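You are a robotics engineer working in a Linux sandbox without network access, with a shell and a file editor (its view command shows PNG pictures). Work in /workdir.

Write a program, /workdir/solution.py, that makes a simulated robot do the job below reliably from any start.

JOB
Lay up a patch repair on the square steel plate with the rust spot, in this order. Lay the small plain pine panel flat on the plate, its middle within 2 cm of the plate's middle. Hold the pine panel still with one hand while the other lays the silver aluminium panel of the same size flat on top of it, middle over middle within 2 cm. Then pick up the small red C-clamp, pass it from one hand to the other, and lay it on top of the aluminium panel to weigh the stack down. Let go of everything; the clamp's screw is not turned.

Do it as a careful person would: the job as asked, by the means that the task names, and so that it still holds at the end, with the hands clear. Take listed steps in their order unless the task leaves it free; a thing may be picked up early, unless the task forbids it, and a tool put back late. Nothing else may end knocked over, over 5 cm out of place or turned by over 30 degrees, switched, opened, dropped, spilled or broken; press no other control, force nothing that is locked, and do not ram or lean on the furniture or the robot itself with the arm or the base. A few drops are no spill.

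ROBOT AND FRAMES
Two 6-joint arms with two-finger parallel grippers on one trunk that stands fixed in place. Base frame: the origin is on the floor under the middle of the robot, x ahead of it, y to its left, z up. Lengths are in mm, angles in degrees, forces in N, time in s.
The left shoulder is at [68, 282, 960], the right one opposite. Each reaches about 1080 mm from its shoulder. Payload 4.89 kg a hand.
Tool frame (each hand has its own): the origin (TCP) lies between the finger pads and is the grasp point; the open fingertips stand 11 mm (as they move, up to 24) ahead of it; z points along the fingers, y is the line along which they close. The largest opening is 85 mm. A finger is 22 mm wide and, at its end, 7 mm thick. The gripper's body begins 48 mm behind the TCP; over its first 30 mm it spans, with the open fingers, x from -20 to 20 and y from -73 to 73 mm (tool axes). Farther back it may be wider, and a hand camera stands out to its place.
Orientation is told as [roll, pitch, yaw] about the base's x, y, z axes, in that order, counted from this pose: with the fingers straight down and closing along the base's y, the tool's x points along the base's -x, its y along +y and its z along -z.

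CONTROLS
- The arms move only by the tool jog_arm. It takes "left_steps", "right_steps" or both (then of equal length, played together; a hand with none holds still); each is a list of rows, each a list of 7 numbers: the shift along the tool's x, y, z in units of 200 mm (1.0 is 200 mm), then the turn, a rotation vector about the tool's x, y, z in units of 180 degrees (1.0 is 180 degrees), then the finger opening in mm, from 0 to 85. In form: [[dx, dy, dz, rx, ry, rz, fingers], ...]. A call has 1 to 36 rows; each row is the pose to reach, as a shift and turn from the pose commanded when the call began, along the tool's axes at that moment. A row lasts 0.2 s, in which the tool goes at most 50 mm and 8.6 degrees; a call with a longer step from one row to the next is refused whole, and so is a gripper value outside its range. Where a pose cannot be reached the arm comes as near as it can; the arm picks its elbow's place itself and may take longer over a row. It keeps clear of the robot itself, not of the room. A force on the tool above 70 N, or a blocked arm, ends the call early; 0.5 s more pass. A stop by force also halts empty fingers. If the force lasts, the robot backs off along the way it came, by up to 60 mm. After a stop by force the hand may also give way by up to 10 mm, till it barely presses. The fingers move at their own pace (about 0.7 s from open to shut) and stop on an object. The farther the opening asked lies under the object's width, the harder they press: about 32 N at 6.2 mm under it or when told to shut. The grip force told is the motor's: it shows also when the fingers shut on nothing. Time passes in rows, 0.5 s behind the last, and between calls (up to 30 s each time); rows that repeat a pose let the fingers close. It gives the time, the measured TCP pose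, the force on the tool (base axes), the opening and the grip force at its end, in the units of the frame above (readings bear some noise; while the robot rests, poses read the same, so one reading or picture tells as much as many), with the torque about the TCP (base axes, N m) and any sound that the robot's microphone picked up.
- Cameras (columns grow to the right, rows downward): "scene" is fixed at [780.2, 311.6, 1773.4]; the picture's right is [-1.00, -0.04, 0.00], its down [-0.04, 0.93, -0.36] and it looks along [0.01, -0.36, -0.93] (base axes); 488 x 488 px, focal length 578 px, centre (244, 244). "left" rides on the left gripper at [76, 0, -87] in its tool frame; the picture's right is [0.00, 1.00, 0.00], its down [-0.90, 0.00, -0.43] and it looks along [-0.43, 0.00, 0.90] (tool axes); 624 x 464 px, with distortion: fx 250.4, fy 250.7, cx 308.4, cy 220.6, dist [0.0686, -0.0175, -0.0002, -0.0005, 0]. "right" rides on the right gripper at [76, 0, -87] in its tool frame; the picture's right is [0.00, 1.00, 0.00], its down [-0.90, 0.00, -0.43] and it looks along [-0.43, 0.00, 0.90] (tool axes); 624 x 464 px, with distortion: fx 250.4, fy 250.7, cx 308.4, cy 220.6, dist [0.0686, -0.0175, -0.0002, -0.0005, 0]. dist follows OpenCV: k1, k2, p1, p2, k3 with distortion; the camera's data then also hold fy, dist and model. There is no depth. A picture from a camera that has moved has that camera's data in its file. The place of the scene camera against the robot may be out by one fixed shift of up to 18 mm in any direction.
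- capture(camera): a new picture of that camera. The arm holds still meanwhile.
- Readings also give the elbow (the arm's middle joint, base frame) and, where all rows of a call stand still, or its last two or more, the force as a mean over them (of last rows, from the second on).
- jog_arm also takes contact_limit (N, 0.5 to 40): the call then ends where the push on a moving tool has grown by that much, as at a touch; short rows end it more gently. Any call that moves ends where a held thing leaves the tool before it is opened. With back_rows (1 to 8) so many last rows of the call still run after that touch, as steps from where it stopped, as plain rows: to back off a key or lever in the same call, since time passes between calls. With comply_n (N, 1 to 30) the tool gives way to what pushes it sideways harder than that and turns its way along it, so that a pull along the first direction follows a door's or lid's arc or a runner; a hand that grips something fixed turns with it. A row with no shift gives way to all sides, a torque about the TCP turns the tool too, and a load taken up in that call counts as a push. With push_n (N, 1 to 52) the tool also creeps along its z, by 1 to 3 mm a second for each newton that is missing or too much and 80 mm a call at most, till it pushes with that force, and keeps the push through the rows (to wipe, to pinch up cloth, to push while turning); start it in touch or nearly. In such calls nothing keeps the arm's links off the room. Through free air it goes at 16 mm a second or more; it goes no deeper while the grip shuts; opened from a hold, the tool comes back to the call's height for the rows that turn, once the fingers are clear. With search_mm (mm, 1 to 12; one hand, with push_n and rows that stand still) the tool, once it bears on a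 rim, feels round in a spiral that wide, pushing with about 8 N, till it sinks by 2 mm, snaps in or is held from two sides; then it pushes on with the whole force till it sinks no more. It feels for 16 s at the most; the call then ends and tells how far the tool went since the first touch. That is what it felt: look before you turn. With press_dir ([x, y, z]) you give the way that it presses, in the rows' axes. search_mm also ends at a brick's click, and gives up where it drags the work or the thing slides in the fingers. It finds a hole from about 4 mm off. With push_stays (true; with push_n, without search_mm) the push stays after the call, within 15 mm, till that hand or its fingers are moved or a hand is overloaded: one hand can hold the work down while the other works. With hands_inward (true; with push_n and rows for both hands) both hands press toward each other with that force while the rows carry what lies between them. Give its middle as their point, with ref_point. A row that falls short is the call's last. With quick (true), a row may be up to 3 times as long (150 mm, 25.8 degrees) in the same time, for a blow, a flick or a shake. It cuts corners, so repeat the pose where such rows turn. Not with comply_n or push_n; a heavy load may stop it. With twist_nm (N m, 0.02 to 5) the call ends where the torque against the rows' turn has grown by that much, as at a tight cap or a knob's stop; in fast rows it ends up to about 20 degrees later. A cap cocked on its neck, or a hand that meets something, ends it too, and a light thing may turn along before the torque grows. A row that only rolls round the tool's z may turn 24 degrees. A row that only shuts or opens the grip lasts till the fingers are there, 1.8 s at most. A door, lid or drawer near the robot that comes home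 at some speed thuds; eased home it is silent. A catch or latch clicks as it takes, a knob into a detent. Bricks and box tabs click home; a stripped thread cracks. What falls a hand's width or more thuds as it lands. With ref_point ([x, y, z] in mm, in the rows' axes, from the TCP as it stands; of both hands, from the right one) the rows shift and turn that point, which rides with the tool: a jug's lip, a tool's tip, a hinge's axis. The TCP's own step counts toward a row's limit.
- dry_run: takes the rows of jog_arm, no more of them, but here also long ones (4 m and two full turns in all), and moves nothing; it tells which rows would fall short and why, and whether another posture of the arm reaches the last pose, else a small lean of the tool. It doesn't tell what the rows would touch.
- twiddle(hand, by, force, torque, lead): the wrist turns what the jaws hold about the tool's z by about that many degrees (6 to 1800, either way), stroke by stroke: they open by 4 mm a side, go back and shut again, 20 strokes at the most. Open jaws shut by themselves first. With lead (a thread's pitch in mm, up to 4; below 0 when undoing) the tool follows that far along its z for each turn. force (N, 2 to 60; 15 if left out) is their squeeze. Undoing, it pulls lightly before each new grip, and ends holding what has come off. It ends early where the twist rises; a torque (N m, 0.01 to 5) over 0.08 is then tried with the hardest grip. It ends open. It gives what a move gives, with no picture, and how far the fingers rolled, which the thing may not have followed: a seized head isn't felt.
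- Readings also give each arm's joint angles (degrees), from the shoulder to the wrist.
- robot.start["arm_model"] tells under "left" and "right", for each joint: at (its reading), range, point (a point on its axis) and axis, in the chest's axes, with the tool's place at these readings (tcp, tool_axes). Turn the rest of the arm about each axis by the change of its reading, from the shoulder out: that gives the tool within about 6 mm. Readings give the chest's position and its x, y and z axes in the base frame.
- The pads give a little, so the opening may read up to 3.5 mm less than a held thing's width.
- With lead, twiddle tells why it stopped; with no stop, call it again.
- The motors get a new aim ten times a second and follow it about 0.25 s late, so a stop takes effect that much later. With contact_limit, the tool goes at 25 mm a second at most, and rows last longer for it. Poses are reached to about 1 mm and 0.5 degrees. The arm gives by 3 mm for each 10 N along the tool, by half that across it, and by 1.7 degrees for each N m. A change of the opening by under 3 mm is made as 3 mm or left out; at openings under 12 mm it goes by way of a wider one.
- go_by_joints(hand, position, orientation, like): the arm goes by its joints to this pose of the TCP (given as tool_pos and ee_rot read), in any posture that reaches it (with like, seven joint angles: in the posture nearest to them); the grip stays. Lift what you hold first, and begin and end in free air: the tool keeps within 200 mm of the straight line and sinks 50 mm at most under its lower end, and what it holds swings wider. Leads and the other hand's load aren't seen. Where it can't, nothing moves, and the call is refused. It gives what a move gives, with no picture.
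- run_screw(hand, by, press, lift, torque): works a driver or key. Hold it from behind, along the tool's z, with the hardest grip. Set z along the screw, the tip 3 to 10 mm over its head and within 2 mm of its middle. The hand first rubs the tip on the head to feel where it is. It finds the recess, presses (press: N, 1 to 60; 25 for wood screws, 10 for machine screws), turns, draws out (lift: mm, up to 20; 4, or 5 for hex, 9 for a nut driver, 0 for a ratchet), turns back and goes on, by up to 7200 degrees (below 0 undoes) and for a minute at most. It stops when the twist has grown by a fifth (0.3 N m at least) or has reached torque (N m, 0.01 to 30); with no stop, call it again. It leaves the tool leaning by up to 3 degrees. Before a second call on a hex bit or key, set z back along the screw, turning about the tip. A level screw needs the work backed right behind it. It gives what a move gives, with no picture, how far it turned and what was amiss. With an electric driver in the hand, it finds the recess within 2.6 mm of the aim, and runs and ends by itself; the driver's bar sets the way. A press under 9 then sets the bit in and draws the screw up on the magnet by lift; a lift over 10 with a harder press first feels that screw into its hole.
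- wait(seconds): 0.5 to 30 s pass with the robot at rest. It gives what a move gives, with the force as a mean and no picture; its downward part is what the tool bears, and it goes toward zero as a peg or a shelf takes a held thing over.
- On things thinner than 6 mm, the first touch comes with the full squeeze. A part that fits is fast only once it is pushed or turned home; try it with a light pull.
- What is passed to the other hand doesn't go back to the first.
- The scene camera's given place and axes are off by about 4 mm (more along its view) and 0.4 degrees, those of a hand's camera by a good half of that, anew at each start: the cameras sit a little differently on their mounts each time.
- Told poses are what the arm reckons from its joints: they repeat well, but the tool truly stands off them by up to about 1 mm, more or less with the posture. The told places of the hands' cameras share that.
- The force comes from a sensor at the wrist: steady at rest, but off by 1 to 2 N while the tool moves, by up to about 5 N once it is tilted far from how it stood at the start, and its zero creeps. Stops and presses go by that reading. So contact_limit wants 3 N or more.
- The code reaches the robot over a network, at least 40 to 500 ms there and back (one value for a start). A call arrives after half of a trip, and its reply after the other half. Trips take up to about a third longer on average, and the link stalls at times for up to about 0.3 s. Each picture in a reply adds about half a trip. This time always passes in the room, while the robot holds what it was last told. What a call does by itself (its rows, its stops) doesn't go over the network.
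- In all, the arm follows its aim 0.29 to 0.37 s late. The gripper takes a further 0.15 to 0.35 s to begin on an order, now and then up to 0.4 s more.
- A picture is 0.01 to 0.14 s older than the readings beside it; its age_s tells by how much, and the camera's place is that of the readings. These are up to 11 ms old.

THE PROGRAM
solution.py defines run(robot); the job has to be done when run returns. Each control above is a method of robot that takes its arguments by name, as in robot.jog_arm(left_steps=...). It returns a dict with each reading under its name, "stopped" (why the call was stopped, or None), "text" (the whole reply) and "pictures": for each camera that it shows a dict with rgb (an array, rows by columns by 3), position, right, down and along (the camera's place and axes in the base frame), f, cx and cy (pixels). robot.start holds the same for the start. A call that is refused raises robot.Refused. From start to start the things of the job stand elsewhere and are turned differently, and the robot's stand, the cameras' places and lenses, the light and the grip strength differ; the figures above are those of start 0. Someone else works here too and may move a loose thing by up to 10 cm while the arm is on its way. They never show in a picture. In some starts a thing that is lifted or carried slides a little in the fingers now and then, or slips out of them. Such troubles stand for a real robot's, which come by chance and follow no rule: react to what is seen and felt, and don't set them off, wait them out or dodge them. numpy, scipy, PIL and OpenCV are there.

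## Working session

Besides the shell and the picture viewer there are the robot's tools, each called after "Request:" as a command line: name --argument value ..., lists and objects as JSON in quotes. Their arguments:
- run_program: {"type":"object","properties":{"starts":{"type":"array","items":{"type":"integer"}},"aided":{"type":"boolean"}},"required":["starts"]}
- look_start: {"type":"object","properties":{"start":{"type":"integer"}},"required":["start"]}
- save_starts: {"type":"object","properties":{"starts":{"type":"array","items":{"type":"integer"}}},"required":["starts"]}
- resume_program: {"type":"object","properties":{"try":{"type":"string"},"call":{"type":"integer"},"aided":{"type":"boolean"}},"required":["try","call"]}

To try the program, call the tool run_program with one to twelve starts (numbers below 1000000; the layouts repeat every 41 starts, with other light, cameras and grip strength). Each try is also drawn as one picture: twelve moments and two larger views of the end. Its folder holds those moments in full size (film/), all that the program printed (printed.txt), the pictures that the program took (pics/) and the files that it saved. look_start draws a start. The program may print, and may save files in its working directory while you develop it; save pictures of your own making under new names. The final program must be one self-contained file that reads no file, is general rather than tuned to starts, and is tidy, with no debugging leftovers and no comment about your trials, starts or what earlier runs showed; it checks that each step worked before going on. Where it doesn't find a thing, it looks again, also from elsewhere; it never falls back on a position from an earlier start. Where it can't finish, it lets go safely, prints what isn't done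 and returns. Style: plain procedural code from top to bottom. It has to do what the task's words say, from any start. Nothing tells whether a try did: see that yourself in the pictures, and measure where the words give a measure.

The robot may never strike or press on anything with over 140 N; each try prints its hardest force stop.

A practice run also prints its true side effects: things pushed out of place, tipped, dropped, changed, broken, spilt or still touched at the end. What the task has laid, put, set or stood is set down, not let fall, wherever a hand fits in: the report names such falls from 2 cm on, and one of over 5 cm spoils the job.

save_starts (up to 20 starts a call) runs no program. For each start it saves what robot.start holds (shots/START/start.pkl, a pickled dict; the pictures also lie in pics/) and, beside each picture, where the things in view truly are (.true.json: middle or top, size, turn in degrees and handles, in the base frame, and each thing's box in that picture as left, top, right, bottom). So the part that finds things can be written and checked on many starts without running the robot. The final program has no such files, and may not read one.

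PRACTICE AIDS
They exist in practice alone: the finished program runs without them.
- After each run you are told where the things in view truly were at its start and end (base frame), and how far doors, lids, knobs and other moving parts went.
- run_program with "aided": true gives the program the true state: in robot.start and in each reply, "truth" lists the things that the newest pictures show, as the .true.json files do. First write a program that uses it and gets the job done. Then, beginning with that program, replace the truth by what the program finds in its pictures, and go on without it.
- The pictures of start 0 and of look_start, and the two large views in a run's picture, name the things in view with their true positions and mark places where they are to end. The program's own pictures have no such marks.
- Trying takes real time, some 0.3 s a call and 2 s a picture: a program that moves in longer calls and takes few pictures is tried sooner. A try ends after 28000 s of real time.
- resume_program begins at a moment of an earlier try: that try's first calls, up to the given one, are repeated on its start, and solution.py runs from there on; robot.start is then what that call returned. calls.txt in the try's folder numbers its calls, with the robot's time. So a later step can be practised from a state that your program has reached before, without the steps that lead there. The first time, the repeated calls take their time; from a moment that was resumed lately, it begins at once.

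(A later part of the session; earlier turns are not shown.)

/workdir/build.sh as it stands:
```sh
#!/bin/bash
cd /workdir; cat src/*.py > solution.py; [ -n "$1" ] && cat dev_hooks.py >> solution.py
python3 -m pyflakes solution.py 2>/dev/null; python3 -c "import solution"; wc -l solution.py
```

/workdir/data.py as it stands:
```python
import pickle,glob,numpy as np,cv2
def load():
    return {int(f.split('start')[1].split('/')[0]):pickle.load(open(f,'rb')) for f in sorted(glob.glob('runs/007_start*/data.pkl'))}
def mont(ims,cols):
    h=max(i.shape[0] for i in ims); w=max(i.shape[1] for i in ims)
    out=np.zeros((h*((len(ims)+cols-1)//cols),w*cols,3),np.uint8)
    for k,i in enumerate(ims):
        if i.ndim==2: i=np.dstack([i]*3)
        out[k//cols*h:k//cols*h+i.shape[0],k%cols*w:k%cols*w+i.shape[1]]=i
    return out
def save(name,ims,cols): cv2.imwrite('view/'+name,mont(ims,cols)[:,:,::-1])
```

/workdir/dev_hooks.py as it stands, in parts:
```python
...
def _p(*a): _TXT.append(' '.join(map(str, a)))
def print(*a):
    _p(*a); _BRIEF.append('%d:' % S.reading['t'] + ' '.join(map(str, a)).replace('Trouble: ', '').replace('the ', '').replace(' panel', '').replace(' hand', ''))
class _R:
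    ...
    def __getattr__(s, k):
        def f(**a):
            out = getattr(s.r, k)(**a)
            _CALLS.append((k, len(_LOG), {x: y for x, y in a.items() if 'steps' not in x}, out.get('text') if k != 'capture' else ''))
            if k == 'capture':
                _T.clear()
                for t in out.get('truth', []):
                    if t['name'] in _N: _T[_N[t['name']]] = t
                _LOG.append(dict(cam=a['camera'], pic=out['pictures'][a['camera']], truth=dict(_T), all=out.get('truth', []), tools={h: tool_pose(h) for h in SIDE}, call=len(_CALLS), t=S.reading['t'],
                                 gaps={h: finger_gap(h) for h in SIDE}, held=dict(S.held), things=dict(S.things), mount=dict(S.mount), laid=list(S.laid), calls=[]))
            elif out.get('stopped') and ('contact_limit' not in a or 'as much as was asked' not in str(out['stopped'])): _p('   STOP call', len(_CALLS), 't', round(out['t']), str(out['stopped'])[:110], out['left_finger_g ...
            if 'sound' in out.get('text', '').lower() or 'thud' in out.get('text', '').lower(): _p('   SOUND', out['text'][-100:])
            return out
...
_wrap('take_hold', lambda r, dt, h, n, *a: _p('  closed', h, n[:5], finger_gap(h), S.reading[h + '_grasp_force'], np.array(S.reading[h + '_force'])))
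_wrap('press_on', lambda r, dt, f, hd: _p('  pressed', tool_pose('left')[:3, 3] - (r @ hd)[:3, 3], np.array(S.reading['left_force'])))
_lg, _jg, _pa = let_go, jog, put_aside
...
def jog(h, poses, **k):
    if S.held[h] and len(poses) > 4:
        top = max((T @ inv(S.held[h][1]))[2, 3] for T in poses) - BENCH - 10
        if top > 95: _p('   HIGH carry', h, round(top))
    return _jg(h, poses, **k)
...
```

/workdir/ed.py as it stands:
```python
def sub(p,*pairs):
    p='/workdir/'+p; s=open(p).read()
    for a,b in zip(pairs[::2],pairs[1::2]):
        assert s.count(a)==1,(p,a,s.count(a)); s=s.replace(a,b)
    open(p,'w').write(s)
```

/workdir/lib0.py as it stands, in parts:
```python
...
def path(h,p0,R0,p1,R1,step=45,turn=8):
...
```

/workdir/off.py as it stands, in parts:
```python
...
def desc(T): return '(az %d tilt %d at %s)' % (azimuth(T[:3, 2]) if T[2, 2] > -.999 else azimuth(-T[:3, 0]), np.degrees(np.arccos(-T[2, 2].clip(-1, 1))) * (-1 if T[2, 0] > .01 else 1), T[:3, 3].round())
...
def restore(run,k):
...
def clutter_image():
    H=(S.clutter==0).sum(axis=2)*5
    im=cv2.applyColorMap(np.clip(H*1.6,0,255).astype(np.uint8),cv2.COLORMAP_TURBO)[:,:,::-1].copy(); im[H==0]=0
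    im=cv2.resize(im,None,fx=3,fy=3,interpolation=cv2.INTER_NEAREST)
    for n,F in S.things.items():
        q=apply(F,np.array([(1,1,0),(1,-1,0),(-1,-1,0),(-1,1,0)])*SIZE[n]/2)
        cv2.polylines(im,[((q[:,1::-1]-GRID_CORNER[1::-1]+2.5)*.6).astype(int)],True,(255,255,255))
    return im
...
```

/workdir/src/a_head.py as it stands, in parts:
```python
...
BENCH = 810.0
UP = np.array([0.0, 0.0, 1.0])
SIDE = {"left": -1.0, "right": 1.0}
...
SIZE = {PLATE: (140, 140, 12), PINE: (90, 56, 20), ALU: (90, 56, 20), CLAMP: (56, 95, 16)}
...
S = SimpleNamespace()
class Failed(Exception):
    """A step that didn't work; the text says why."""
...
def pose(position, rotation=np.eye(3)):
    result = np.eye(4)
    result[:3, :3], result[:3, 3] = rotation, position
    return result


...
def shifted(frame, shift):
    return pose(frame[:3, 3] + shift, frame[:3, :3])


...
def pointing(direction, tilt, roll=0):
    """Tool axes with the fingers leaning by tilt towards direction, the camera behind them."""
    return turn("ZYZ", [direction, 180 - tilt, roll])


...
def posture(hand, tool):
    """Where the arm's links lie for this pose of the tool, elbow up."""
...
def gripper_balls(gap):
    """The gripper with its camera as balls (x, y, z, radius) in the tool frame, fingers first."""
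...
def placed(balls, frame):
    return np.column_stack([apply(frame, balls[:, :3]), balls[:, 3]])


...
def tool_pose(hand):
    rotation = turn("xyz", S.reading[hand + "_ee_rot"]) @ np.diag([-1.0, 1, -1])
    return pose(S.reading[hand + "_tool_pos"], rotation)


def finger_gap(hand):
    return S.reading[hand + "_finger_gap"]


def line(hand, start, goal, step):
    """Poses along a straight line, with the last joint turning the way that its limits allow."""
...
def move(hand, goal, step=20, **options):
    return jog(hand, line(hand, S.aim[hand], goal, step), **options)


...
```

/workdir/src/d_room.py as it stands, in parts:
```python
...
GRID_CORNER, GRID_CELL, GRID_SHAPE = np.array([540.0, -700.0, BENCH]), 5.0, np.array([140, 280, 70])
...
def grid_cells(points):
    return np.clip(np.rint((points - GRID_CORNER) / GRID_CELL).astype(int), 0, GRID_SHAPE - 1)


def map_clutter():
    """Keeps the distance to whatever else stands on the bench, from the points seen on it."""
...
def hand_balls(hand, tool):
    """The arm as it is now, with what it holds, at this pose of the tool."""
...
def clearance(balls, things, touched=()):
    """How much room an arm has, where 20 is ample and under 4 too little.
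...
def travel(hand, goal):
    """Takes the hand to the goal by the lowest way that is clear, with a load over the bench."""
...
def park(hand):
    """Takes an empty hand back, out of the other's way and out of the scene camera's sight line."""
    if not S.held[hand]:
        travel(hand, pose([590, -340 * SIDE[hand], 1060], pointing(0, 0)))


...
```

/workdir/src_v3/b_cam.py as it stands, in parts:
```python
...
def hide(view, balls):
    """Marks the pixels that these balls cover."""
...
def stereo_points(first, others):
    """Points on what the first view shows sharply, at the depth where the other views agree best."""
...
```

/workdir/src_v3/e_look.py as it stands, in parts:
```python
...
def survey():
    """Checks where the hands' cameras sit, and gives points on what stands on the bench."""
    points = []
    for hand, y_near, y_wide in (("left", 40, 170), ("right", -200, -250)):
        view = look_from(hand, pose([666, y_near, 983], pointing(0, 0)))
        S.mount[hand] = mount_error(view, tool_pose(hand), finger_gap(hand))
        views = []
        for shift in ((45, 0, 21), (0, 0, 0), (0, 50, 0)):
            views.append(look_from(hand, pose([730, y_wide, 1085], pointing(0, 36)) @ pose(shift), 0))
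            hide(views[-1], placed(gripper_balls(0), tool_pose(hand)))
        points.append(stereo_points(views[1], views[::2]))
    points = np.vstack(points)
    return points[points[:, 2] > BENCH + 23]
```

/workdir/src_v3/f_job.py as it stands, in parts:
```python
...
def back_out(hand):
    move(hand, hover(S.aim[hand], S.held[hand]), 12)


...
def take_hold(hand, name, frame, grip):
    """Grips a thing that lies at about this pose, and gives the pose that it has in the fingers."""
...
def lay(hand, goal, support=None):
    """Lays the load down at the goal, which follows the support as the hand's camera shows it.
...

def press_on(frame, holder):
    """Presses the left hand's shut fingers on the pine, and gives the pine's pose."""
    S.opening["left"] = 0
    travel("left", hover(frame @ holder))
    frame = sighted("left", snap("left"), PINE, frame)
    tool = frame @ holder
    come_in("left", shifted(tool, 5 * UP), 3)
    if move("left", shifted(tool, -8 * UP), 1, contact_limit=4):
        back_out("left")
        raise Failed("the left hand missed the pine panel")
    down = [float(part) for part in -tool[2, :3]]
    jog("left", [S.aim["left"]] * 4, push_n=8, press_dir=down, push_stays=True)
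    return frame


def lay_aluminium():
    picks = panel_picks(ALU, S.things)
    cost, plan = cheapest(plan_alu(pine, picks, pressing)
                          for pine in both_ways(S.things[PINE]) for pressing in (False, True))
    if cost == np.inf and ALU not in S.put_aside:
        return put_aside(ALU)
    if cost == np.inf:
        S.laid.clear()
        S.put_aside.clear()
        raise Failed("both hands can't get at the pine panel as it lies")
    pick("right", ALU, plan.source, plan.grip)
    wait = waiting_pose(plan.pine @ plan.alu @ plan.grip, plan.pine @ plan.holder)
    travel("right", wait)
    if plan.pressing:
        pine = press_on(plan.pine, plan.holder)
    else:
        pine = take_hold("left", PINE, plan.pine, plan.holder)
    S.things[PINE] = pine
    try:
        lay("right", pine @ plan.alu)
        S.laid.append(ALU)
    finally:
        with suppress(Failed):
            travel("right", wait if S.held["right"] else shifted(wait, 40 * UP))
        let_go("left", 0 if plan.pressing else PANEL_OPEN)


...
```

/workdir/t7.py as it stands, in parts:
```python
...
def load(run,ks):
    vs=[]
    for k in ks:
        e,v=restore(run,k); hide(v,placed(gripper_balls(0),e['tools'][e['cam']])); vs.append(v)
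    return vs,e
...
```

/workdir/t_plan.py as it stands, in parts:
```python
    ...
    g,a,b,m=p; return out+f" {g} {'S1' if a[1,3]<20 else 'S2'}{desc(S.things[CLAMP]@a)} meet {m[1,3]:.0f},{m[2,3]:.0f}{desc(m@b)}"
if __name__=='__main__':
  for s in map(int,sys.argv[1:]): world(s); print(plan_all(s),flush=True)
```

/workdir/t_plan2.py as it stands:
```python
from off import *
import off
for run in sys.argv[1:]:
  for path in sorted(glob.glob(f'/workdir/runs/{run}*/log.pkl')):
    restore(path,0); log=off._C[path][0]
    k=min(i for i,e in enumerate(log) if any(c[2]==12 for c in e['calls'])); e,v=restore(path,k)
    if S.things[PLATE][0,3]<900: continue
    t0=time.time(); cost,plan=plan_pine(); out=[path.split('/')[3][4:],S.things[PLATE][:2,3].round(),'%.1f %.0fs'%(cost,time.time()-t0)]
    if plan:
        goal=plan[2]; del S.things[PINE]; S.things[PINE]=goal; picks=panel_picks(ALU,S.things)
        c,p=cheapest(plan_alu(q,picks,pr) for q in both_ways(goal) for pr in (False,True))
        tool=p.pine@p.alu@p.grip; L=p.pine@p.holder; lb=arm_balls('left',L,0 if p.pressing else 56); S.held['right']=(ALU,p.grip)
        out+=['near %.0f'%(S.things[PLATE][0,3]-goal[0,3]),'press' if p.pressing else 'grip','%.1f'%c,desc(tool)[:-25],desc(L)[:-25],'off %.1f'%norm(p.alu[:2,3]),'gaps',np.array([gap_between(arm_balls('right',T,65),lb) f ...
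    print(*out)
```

```bash
cd /workdir; python3 - <<'E'
from ed import sub
sub('src/d_room.py','pose([590, -340 * SIDE[hand], 1060], pointing(0, 0))','pose([490, -430 * SIDE[hand], 1060], pointing(0, 0))')
sub('src/f_job.py','''def press_on(frame, holder):
    """Presses the left hand's shut fingers on the pine, and gives the pine's pose."""
''','''def press_on(frame, holder):
    """Presses the left hand's shut fingers on the pine; gives the pine's pose and the force without it."""
''','''    if move("left", shifted(tool, -8 * UP), 1, contact_limit=4):
        back_out("left")
        raise Failed("the left hand missed the pine panel")
    down = [float(part) for part in -tool[2, :3]]
    jog("left", [S.aim["left"]] * 4, push_n=8, press_dir=down, push_stays=True)
    return frame
''','''    idle, down = float(S.reading["left_force"][2]), [float(part) for part in -tool[2, :3]]
    move("left", shifted(tool, -8 * UP), 1, contact_limit=4)
    if abs(tool_pose("left")[2, 3] - tool[2, 3]) < 5:
        jog("left", [S.aim["left"]] * 4, push_n=max(3, 10 + idle), press_dir=down, push_stays=True)
    return frame, idle


def check_hold(plan, idle):
    """Makes sure that the left hand bears on the pine or has it between its fingers."""
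    if plan.pressing:
        holding = S.reading["left_force"][2] > idle + 4
    else:
        holding = abs(finger_gap("left") - SIZE[PINE][1]) < 4
    if not holding:
        S.missed.append(("left", S.aim["left"], 8))
        raise Failed("the left hand doesn't hold the pine panel")
''','''        pine = press_on(plan.pine, plan.holder)
    else:
        pine = take_hold("left", PINE, plan.pine, plan.holder)
    S.things[PINE] = pine
    try:
        lay("right", pine @ plan.alu)
        S.laid.append(ALU)
''','''        pine, idle = press_on(plan.pine, plan.holder)
    else:
        pine, idle = take_hold("left", PINE, plan.pine, plan.holder), None
    S.things[PINE] = pine
    try:
        check_hold(plan, idle)
        lay("right", pine @ plan.alu)
        check_hold(plan, idle)
        S.laid.append(ALU)
''')
s=open('dev_hooks.py').read().replace("(r @ hd)[:3, 3], np.array(S.reading['left_force'])","(r[0] @ hd)[:3, 3], 'dF %.1f' % (S.reading['left_force'][2] - r[1])")
s=s.replace("_p('   STOP call'","(_p if 'left the tool' in str(out['stopped']) else print)('   STOP call'").replace("if top > 95: _p(","if top > 95: (print if top > 120 else _p)(").replace("str(out['stopped'])[:110], out['left_finger_gap'], out['right_finger_gap']","str(out['stopped'])[11:85]")
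s=s.replace("elif out.get('stopped') and ('contact_limit' not in a or 'as much as was asked' not in str(out['stopped']))","elif out.get('stopped') and 'as much as was asked' not in str(out['stopped'])")
open('dev_hooks.py','w').write(s)
E
cat > /tmp/a.py <<'E'
import sys; sys.path.insert(0,'/workdir')
import off
from off import *
e,v=restore('022_start110',29); goal=S.aim['left']; held=S.held['left']; e,v=restore('022_start110',28); S.held['left']=held; del S.things[CLAMP]
S.aim['left']=shifted(S.aim['left'],35*UP); S.reading['left_finger_gap']=40
print(desc(S.aim['left']),desc(goal))
def jog(h,poses): print('top',max(T[2,3] for T in poses),len(poses)); return True
off.jog=jog
for pk in ([590,-340,1060],[490,-430,1060]):
    S.aim['right']=pose(pk,pointing(0,0)); travel('left',goal)
for T in line('left',S.aim['left'],goal,22)[::2]: a=posture('left',T); print(desc(T),a.reachable,round(clearance(hand_balls('left',T),S.things)))
E
python3 /tmp/a.py; python3 t_plan2.py 020_start96 021_start9[379] 021_start10[0137] 022_start1{08,14,15,16} 023_start1{18,19,22} 023_start87
```

```text
(az -1 tilt 50 at [772. 307. 870.]) (az -89 tilt 49 at [ 808. -228.  876.])
top 1010.5 39
top 1010.5 39
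(az -4 tilt 49 at [773. 285. 871.]) True -10
(az -9 tilt 46 at [776. 243. 871.]) True -10
(az -15 tilt 44 at [779. 200. 872.]) True -10
(az -22 tilt 43 at [782. 157. 872.]) True -3
(az -30 tilt 41 at [785. 114. 873.]) True 11
(az -39 tilt 40 at [788.  71. 873.]) True 27
(az -48 tilt 40 at [790.  29. 874.]) True 12
(az -56 tilt 41 at [793. -14. 874.]) True -2
(az -64 tilt 42 at [796. -57. 875.]) True -2
(az -72 tilt 43 at [ 799. -100.  875.]) True 18
(az -79 tilt 45 at [ 802. -143.  876.]) True 15
(az -84 tilt 47 at [ 805. -186.  876.]) True 24
(az -89 tilt 49 at [ 808. -228.  876.]) True 47
start96 [934.  -7.] 15.8 13s near 0 press 14.8 (az 69 tilt (az 9 til off 12.7 gaps [18.6 23.  17.9 20.5]
start93 [1022.   33.] 23.9 4s near 9 press 18.2 (az 29 tilt 4 (az -39 tilt 4 off 15.5 gaps [16.6 20.4 15.8 16.2]
start97 [1014.  -71.] 29.7 4s near 9 press 23.5 (az 69 tilt 4 (az 9 til off 12.7 gaps [18.8 22.8 20.3 19.9]
start99 [1013.   -3.] 23.3 6s near 0 press 20.7 (az 50 tilt 4 (az -19 til off 13.3 gaps [ 9.1 19.1 15.5 19.1]
start100 [912. -12.] 15.4 8s near 0 press 14.4 (az 80 til (az -59 til off 11.1 gaps [22.7 46.6 32.5 20.2]
start101 [981. -76.] 16.2 6s near 0 press 15.2 (az 50 til (az -9 til off 12.7 gaps [14.1 18.4 15.7 18.4]
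start103 [1002.   11.] 23.5 6s near 0 press 21.2 (az 50 til (az -19 til off 14.4 gaps [ 9.5 16.6 14.5 16.6]
start107 [1004.    8.] 22.2 7s near 0 press 20.5 (az 40 tilt 4 (az -19 til off 13.8 gaps [11.6 15.9 13.7 15.9]
start108 [973. -75.] 15.9 6s near 0 press 14.9 (az 59 til (az 0 til off 12.7 gaps [18.9 22.7 18.  20. ]
start114 [1006.  -47.] 21.2 10s near 0 press 19.7 (az 49 tilt -3 (az -19 til off 15.5 gaps [16.6 20.4 15.8 16.2]
start115 [915. -16.] 12.7 2s near 9 grip 9.0 (az -20 tilt (az -20 til off 13.0 gaps [12.4 24.9 19.3 23.3]
start116 [988. -13.] 24.1 12s near 0 press 16.7 (az 49 til (az -20 til off 15.5 gaps [23.  21.3 19.6 16.2]
start118 [967. -13.] 18.2 13s near 0 press 16.7 (az 69 til (az 10 til off 13.8 gaps [15.7 17.3 14.8 17.3]
start119 [1013.  -81.] 19.0 6s near 0 press 16.9 (az 59 tilt 4 (az 0 til off 12.7 gaps [19.6 23.9 22.  20. ]
start122 [1030.  -43.] 25.2 4s near 0 press 22.2 (az 49 tilt 4 (az -20 tilt 5 off 14.4 gaps [ 9.5 16.6 14.5 16.6]
start87 [1029.  -86.] 18.7 4s near 0 press 16.4 (az 50 tilt 4 (az -19 tilt 5 off 13.3 gaps [15.7 23.2 20.  20.9]
```

```bash
cd /workdir; cat >> /tmp/a.py <<'E'
for T in [S.aim['left']]+line('left',S.aim['left'],goal,22)[:16:3]:
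    B=hand_balls('left',T); room=S.clutter[tuple(grid_cells(B[:,:3]).T)]-B[:,3]; i=room.argmin(); print(i,len(B),B[i].round(),room[i].round())
save('a.png',[clutter_image()],1)
E
python3 /tmp/a.py | tail -7
```

```text
113 115 [801. 279. 853.  10.] 15.0
113 115 [801. 256. 852.  10.] -10.0
104 115 [823. 202. 850.  10.] -5.0
94 115 [831. 148. 850.  10.] -3.0
3 115 [815. 101. 865.   4.] 29.0
41 115 [810.  76. 890.   8.] 48.0
78 115 [ 674.  275. 1003.   42.] 70.0
```

View /workdir/view/a.png

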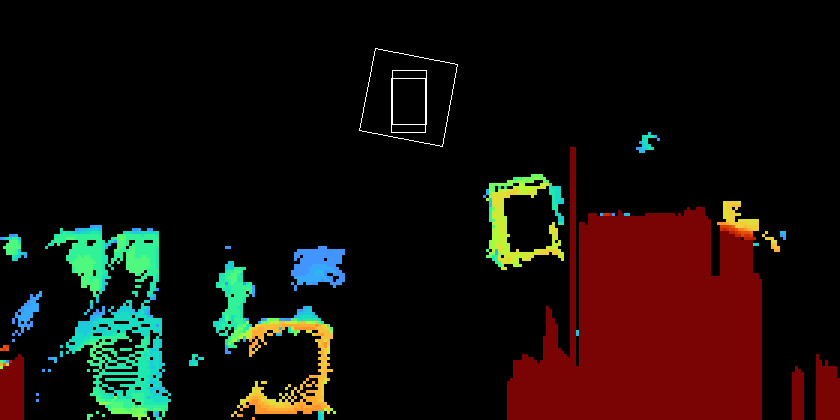

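```bash
cd /workdir; cat > t_out.py <<'E'
from off import *
import off,os
from scipy.sparse.csgraph import connected_components
def pts(path):
    f=path.replace('log.pkl','pts.npz')
    if os.path.exists(f): z=np.load(f); return [z['a'],z['b']]
    out=[]
    for h,ks in (('left',(1,2,3)),('right',(5,6,7))):
        vs=[]
        for k in ks:
            e,v=restore(path,k); hide(v,placed(gripper_balls(0),e['tools'][h])); vs.append(v)
        p=stereo_points(vs[1],vs[::2]); out.append(p[p[:,2]>BENCH+23])
    np.savez(f,a=out[0],b=out[1]); return out
if __name__=='__main__':
  for run in sys.argv[1:]:
    for path in sorted(glob.glob(f'/workdir/runs/{run}*/log.pkl')):
        P=np.vstack(pts(path)); P=P[((P>GRID_CORNER)&(P<(1000,700,1160))).all(1)]
        t=cKDTree(P); n,lab=connected_components(t.sparse_distance_matrix(t,14)); out=[]
        for i in range(n):
            q=P[lab==i]
            if q[:,2].min()>880 and len(q)<150 and q[:,0].min()<870 and abs(q[:,1].mean())<450: out+=[len(q),q.mean(0).round(),np.ptp(q,axis=0).round()]
        if out: print(path.split('/')[3][4:],*out)
E
(python3 t_out.py 020 022 > /tmp/a.txt & python3 t_out.py 021 023 > /tmp/b.txt; wait); cat /tmp/a.txt /tmp/b.txt | sed 's/\. */ /g; s/  */ /g' | cut -c1-200
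```

```text
start82 20 [ 807 283 1057 ] [1 7 5 ]
start95 25 [ 800 331 1051 ] [4 7 3 ]
start108 21 [ 856 374 1112 ] [3 8 4 ]
start110 5 [ 784 252 1047 ] [1 5 2 ]
start112 19 [754 345 994 ] [1 6 4 ]
start103 20 [828 207 931 ] [12 5 4 ]
start97 17 [800 154 966 ] [3 4 9 ] 17 [ 831 365 1109 ] [4 6 5 ]
start99 2 [829 206 932 ] [1 2 2 ]
start121 18 [ 793 341 1042 ] [2 6 3 ]
start122 14 [ 791 341 1043 ] [2 5 3 ]
```

```bash
cd /workdir; python3 - <<'E'
from ed import sub
sub('src/e_look.py','''    points = np.vstack(points)
    return points[points[:, 2] > BENCH + 23]
''','''    points = np.vstack(points)
    heights = points[:, 2] - BENCH
    # A few points afloat by themselves are mismatches.
    company = cKDTree(points).query_ball_point(points, 30, return_length=True)
    return points[(heights > 23) & (company > heights / 5)]
''')
E
cat > /tmp/a.py <<'E'
import sys; sys.path.insert(0,'/workdir')
import off
from t_out import *
ims=[]
for r in ('022_start110','021_start97','023_start121','020_start82'):
    path=f'/workdir/runs/{r}/log.pkl'; P=np.vstack(pts(path)); restore(path,12)
    c=cKDTree(P).query_ball_point(P,30,return_length=True)
    for Q in (P,P[c>(P[:,2]-BENCH)/5]):
        S.points=Q; map_clutter(); H=(S.clutter==0).sum(axis=2)*5
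        im=cv2.applyColorMap(np.clip(H*.75,0,255).astype(np.uint8),cv2.COLORMAP_TURBO)[:,:,::-1].copy(); im[H==0]=0; ims.append(cv2.resize(im,None,fx=2,fy=2,interpolation=0)[60:])
save('a.png',ims,2)
E
python3 /tmp/a.py
```

```text
(no output)
```

View /workdir/view/a.png

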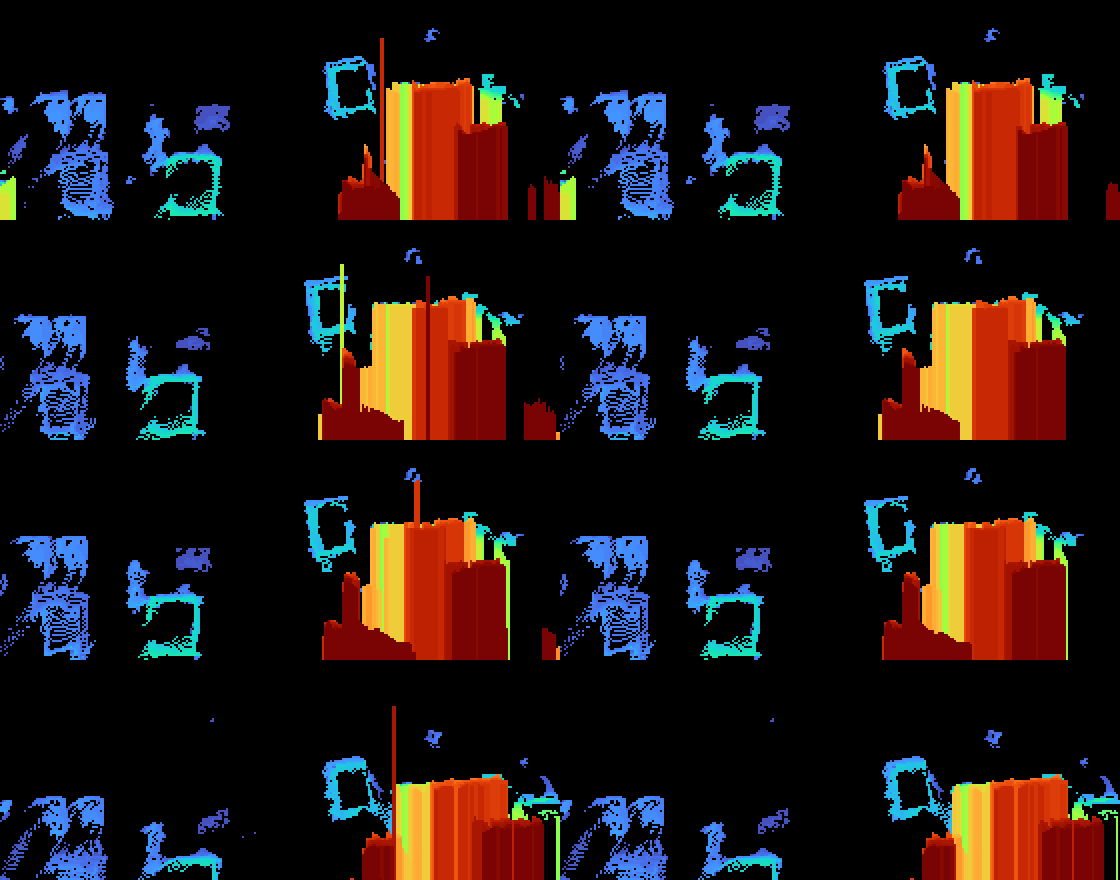

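```bash
cd /workdir && ./build.sh dev && python -c "import ast;ast.parse(open('solution.py').read())" && wc -l src/*.py solution.py && cat src/f_job.py
```

```text
1434 solution.py
   211 src/a_head.py
    82 src/b_cam.py
   190 src/c_find.py
   351 src/d_room.py
   163 src/e_look.py
   364 src/f_job.py
  1434 solution.py
  2795 total


# ---------------------------------------------------------------- handling

def back_out(hand):
    move(hand, hover(S.aim[hand], S.held[hand]), 12)


def come_in(hand, tool, slack):
    """Moves in from the hover, feeling its way; backs out if it is stopped more than slack short."""
    move(hand, hover(tool))
    move(hand, tool, 5, contact_limit=6)
    if norm(tool_pose(hand)[:3, 3] - tool[:3, 3]) > slack:
        back_out(hand)
        S.missed.append((hand, tool, 8))
        raise Failed(f"something was in the {hand} hand's way")


def sighted(hand, view, name, frame):
    """The thing's pose as the hand's view shows it, near where it should be.

    The flatter the view, the less it is trusted about the thing's distance.
    """
    seen = confirm(view, name, frame, 12, 9)
    if seen is None:
        S.missed.append((hand, S.aim[hand], 3))
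        raise Failed(f"the {name} is not where it was")
    ray = frame[:3, 3] - view.frame[:3, 3]
    away, doubt = heading(azimuth(ray)), min(5, 1.6 * np.hypot(*ray[:2]) / abs(ray[2]))
    return shifted(seen, -np.clip((seen - frame)[:3, 3] @ away, -doubt, doubt) * away)


def let_go(hand, opening):
    S.held[hand] = None
    set_fingers(hand, opening)
    back_out(hand)


def take_hold(hand, name, frame, grip):
    """Grips a thing that lies at about this pose, and gives the pose that it has in the fingers."""
    S.opening[hand] = opening_for(name, grip)
    travel(hand, hover(frame @ grip))
    frame = sighted(hand, snap(hand), name, frame)
    come_in(hand, frame @ grip, 7)
    seen = confirm(snap(hand), name, frame, 6, 3, (0, 1, 2, 2))
    if seen is None:
        S.missed.append((hand, S.aim[hand], 3))
        back_out(hand)
        raise Failed(f"the {name} moved as the hand came")
    S.bias[hand] = np.clip((seen[:3, 3] - frame[:3, 3]) @ S.aim[hand][:3, :3], -2, 2)
    if abs(set_fingers(hand, width(name, grip) - 10) - width(name, grip)) > 4:
        S.missed.append((hand, S.aim[hand], 3))
        let_go(hand, opening_for(name, grip))
        raise Failed(f"the {hand} hand didn't get hold of the {name}")
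    return frame


def check_load(hand):
    """Makes sure that the hand still has its load; if not, it is looked for below the hand."""
    name, grip = S.held[hand]
    if abs(finger_gap(hand) - width(name, grip)) > 5 or "left the tool" in str(S.reading["stopped"]):
        frame = carried(hand)
        S.things[name] = settled(name, pose(frame[:3, 3], turn("z", azimuth(frame[:3, 0]))))
        let_go(hand, opening_for(name, grip))
        raise Failed(f"the {name} slipped out of the {hand} hand")


def pick(hand, name, frame, grip):
    park(OTHER[hand])
    frame = take_hold(hand, name, frame, grip)
    S.held[hand] = name, inv(frame) @ tool_pose(hand)
    del S.things[name]
    move(hand, shifted(S.aim[hand], 35 * UP), 10)
    check_load(hand)


def check_seat(hand, view):
    """Measures how the load sits in the fingers now; it can sink and turn between the pads."""
    check_load(hand)
    name, grip = S.held[hand]
    closing = int(np.argmax(abs(grip[:3, 1])))
    bias = S.aim[hand][:3, :3] @ S.bias[hand]
    frame = shifted(carried(hand), bias)
    mask(view, name, frame[:3, 3])
    seen, fit, _ = fit_pose(view, name, frame, 8, 3, (2, closing))
    fit -= 0.004 * (norm(seen[:3, 3] - frame[:3, 3]) + angle_between(seen, frame))
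    if fit > max(SURE[name] - 0.12, match(view, name, frame[None], 1)[0][0] + 0.08):
        S.held[hand] = name, inv(shifted(seen, -bias)) @ tool_pose(hand)


def lay(hand, goal, support=None):
    """Lays the load down at the goal, which follows the support as the hand's camera shows it.

    The fingers open only when the load has touched down and is seen to be at the goal.
    """
    name, grip = S.held[hand]
    travel(hand, hover(goal @ grip, True))
    view = snap(hand)
    check_seat(hand, view)
    if support:
        seen = sighted(hand, view, support, S.things[support])
        goal = seen @ inv(S.things[support]) @ goal
        S.things[support] = seen
    for early in (3.5, 3.5, 11):
        tool = goal @ S.held[hand][1]
        move(hand, shifted(tool, 22 * UP), 10)
        if move(hand, shifted(tool, 6 * UP), 2.5, contact_limit=6):
            move(hand, shifted(tool, -7 * UP), 1, contact_limit=4)
        touched = S.reading["stopped"]
        check_seat(hand, snap(hand))
        off = carried(hand)[:3, 3] - goal[:3, 3]
        if touched and off[2] < early and norm(off[:2]) < (8 if name == CLAMP else 3):
            S.things[name] = goal
            return let_go(hand, opening_for(name, grip))
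        back_out(hand)
        check_load(hand)
    S.missed.append((hand, tool, 8))
    raise Failed(f"the {name} doesn't come to rest where it should")


def free_place(hand, avoid=()):
    """The best pose on a free part of the bench for the hand's load, clear of these balls."""
    name, grip = S.held[hand]
    now, goals = carried(hand), []
    for x, y, spin in product((800, 850), range(-480, 321, 40), (0, -45, 45, -90, 90)):
        goal = pose([x, y, BENCH + SIZE[name][2] / 2], turn("z", azimuth(now[:3, 0]) + spin))
        body = body_balls(name, goal)
        room = min([S.clutter[tuple(grid_cells(body[:, :3]).T)].min()]
                   + [distance_to(other, at, body[:, :3]).min() for other, at in S.things.items()])
        cost = shortfall(room / 2 - 10, 30) + abs(spin) / 30 + norm(goal[:3, 3] - now[:3, 3]) / 100
        for balls in avoid if cost < np.inf else ():
            cost += shortfall(gap_between(hand_balls(hand, hover(goal @ grip, True)), balls) / 3, 30)
        goals.append((cost, goal))
    cost, goal = plan_goal(hand, name, grip, [entry for entry in goals if entry[0] < np.inf])
    if cost == np.inf:
        raise Failed(f"there is no free place for the {name}")
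    return goal


def put_aside(name):
    """Lays a thing that is in the way, or can't be taken as it has to be, where it has more room."""
    places = (0,) if name == CLAMP else (0, -18, 18, -36, 36)
    grips = [(abs(place) / 9 + abs(tilt) / 30, grip_at(name, direction, tilt, place))
             for direction, tilt, place in product((0, 180), range(-45, 61, 15), places)]
    if name == CLAMP:
        grips += [(cost, grip) for cost, grip, _ in clamp_grips()]
    grips += [(cost + 8, shifted(grip, (SIZE[name][2] - 9) * UP)) for cost, grip in grips]
    frame, hands = S.things[name], [S.taker] if name == CLAMP and S.taker else SIDE
    cost, choice = cheapest((cost + strain(hand, frame @ grip, opening_for(name, grip), S.things, [name]),
                             (hand, grip)) for hand in hands for cost, grip in grips)
    S.put_aside.add(name)
    if cost == np.inf:
        raise Failed(f"the {name} is out of reach")
    hand, grip = choice
    pick(hand, name, frame, grip)
    lay(hand, free_place(hand, [body_balls(name, frame)]))


def empty_hands():
    """Lays whatever is still held on a free part of the bench, else straight down where it is."""
    for hand in SIDE:
        tried = []
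        for _ in range(3):
            with suppress(Failed):
                if S.held[hand]:
                    check_load(hand)
                    park(OTHER[hand])
                    goal = free_place(hand, tried)
                    tried.append(body_balls(S.held[hand][0], goal))
                    lay(hand, goal)
        if S.held[hand]:
            name, grip = S.held[hand]
            move(hand, shifted(S.aim[hand], (BENCH - carried(hand)[2, 3]) * UP), 3, contact_limit=4)
            S.things[name] = carried(hand)
            let_go(hand, opening_for(name, grip))


# ---------------------------------------------------------------- the job

def lay_pine():
    cost, plan = plan_pine()
    if cost == np.inf:
        return put_aside(min((PINE, ALU), key=lambda name: (name in S.put_aside, len(panel_picks(name, S.things)))))
    source, grip, goal = plan
    pick("right", PINE, source, grip)
    lay("right", goal, PLATE)
    S.laid.append(PINE)


def press_on(frame, holder):
    """Presses the left hand's shut fingers on the pine; gives the pine's pose and the force without it."""
    S.opening["left"] = 0
    travel("left", hover(frame @ holder))
    frame = sighted("left", snap("left"), PINE, frame)
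    tool = frame @ holder
    come_in("left", shifted(tool, 5 * UP), 3)
    idle, down = float(S.reading["left_force"][2]), [float(part) for part in -tool[2, :3]]
    move("left", shifted(tool, -8 * UP), 1, contact_limit=4)
    if abs(tool_pose("left")[2, 3] - tool[2, 3]) < 5:
        jog("left", [S.aim["left"]] * 4, push_n=max(3, 10 + idle), press_dir=down, push_stays=True)
    return frame, idle


def check_hold(plan, idle):
    """Makes sure that the left hand bears on the pine or has it between its fingers."""
    if plan.pressing:
        holding = S.reading["left_force"][2] > idle + 4
    else:
        holding = abs(finger_gap("left") - SIZE[PINE][1]) < 4
    if not holding:
        S.missed.append(("left", S.aim["left"], 8))
        raise Failed("the left hand doesn't hold the pine panel")


def lay_aluminium():
    picks = panel_picks(ALU, S.things)
    cost, plan = cheapest(plan_alu(pine, picks, pressing)
                          for pine in both_ways(S.things[PINE]) for pressing in (False, True))
    if cost == np.inf and ALU not in S.put_aside:
        return put_aside(ALU)
    if cost == np.inf:
        S.laid.clear()
        S.put_aside.clear()
        raise Failed("both hands can't get at the pine panel as it lies")
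    pick("right", ALU, plan.source, plan.grip)
    wait = waiting_pose(plan.pine @ plan.alu @ plan.grip, plan.pine @ plan.holder)
    travel("right", wait)
    if plan.pressing:
        pine, idle = press_on(plan.pine, plan.holder)
    else:
        pine, idle = take_hold("left", PINE, plan.pine, plan.holder), None
    S.things[PINE] = pine
    try:
        check_hold(plan, idle)
        lay("right", pine @ plan.alu)
        check_hold(plan, idle)
        S.laid.append(ALU)
    finally:
        with suppress(Failed):
            travel("right", wait if S.held["right"] else shifted(wait, 40 * UP))
        let_go("left", 0 if plan.pressing else PANEL_OPEN)


def pass_clamp(giver, grip, second, meeting):
    """The giver picks the clamp up and passes it to the other hand."""
    taker = OTHER[giver]
    pick(giver, CLAMP, S.things[CLAMP], grip)
    travel(giver, meeting @ grip)
    check_seat(giver, snap(giver))
    frame = take_hold(taker, CLAMP, carried(giver), second)
    check_load(giver)
    S.held[taker], S.taker = (CLAMP, inv(frame) @ tool_pose(taker)), taker
    let_go(giver, opening_for(CLAMP, grip))
    park(giver)
    check_load(taker)


def lay_clamp():
    """Passes the clamp and lays it; once passed, it stays with the hand that took it."""
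    if S.taker:
        cost, grip = cheapest((cost + strain(S.taker, S.things[CLAMP] @ grip, CLAMP_OPEN, S.things, [CLAMP])
                               + plan_goal(S.taker, CLAMP, grip, clamp_goals())[0], grip)
                              for cost, grip, _ in clamp_grips())
        if cost == np.inf:
            return put_aside(CLAMP)
        pick(S.taker, CLAMP, S.things[CLAMP], grip)
    else:
        cost, plan = plan_clamp()
        if cost == np.inf or cost > 15 and CLAMP not in S.put_aside:
            return put_aside(CLAMP)
        pass_clamp(*plan)
    cost, goal = plan_goal(S.taker, CLAMP, S.held[S.taker][1], clamp_goals())
    if cost == np.inf:
        raise Failed("the clamp can't be laid on the stack with this grip")
    lay(S.taker, goal, ALU)
    S.laid.append(CLAMP)


def covered(name):
    """Whether this is a panel that another thing lies on."""
    if name not in (PINE, ALU) or name not in S.things:
        return False
    offs = [frame[:3, 3] - S.things[name][:3, 3] for frame in S.things.values()]
    return any(off[2] > 5 and norm(off[:2]) < 55 for off in offs)


def take_stock(names):
    """Measures the plate and these things anew; only what lies well on the one below counts as laid.

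    It goes from the top down. A covered panel is taken to have stayed in its place on the plate.
    """
    before = S.things.get(PLATE)
    locate(PLATE)
    for name in S.laid:
        shift = S.things[PLATE][:3, 3] - before[:3, 3]
        S.things[name] = shifted(S.things[name], shift * (norm(shift) > 8))
    for name in dict.fromkeys([*reversed(S.things), *ORDER]):
        if name in names and name != PLATE and not covered(name):
            locate(name)
    for count, (name, below) in enumerate(zip(S.laid, ORDER)):
        frame = S.things[name]
        off = frame[:3, 3] - S.things[below][:3, 3] - (SIZE[name][2] + SIZE[below][2]) / 2 * UP
        if abs(off[2]) > 2 or norm(off) > (24 if name == CLAMP else 17.5) or frame[2, 2] < 0.995:
            print(f"The {name} doesn't lie well on the {below}.")
            del S.laid[count:]


def next_step():
    """Clears away what has fallen on the work, or else lays the thing that is due."""
    due = ORDER[1 + len(S.laid)]
    for name, frame in reversed(S.things.items()):
        if name not in (PLATE, due, *S.laid) and frame[2, 3] > BENCH + SIZE[name][2] / 2 + 1:
            return put_aside(name)
    {PINE: lay_pine, ALU: lay_aluminium, CLAMP: lay_clamp}[due]()


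def first_look():
    """Maps the bench, and notes where the scene camera shows the things of the job."""
    S.points = survey()
    map_clutter()
    for hand in SIDE:
        park(hand)
    scene = snap("scene")
    for name in ORDER:
        for frame in candidates(scene, name)[:1]:
            S.things[name] = frame
    map_clutter()


def run(robot):
    S.robot, S.reading = robot, robot.start
    S.shoulder = {hand: np.add(robot.start["chest position"], robot.start["arm_model"][hand]["point"][0])
                  for hand in SIDE}
    S.aim = {hand: tool_pose(hand) for hand in SIDE}
    S.opening, S.held = dict.fromkeys(SIDE, 85), dict.fromkeys(SIDE)
    S.mount, S.bias = dict.fromkeys(SIDE, np.zeros(3)), {}
    S.things, S.laid, S.put_aside, S.missed, S.taker = {}, [], set(), [], None
    S.points, S.clutter = None, np.full(GRID_SHAPE, 999.0)

    doubtful, troubles = ORDER, []
    for _ in range(40):
        try:
            if S.points is None:
                first_look()
            empty_hands()
            take_stock(doubtful)
            map_clutter()
            if len(S.laid) == 3:
                print("The stack is laid up.")
                break
            next_step()
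            doubtful = list(S.things)[-1:]
        except (Failed, robot.Refused) as trouble:
            print(f"Trouble: {trouble}.")
            troubles.append(str(trouble))
            doubtful = ORDER
            if troubles[-7:] == [str(trouble)] * 7:
                break
    empty_hands()
    for hand in SIDE:
        with suppress(Failed):
            park(hand)
    for name in ORDER[1 + len(S.laid):]:
        print(f"Not done: the {name} isn't laid.")
```

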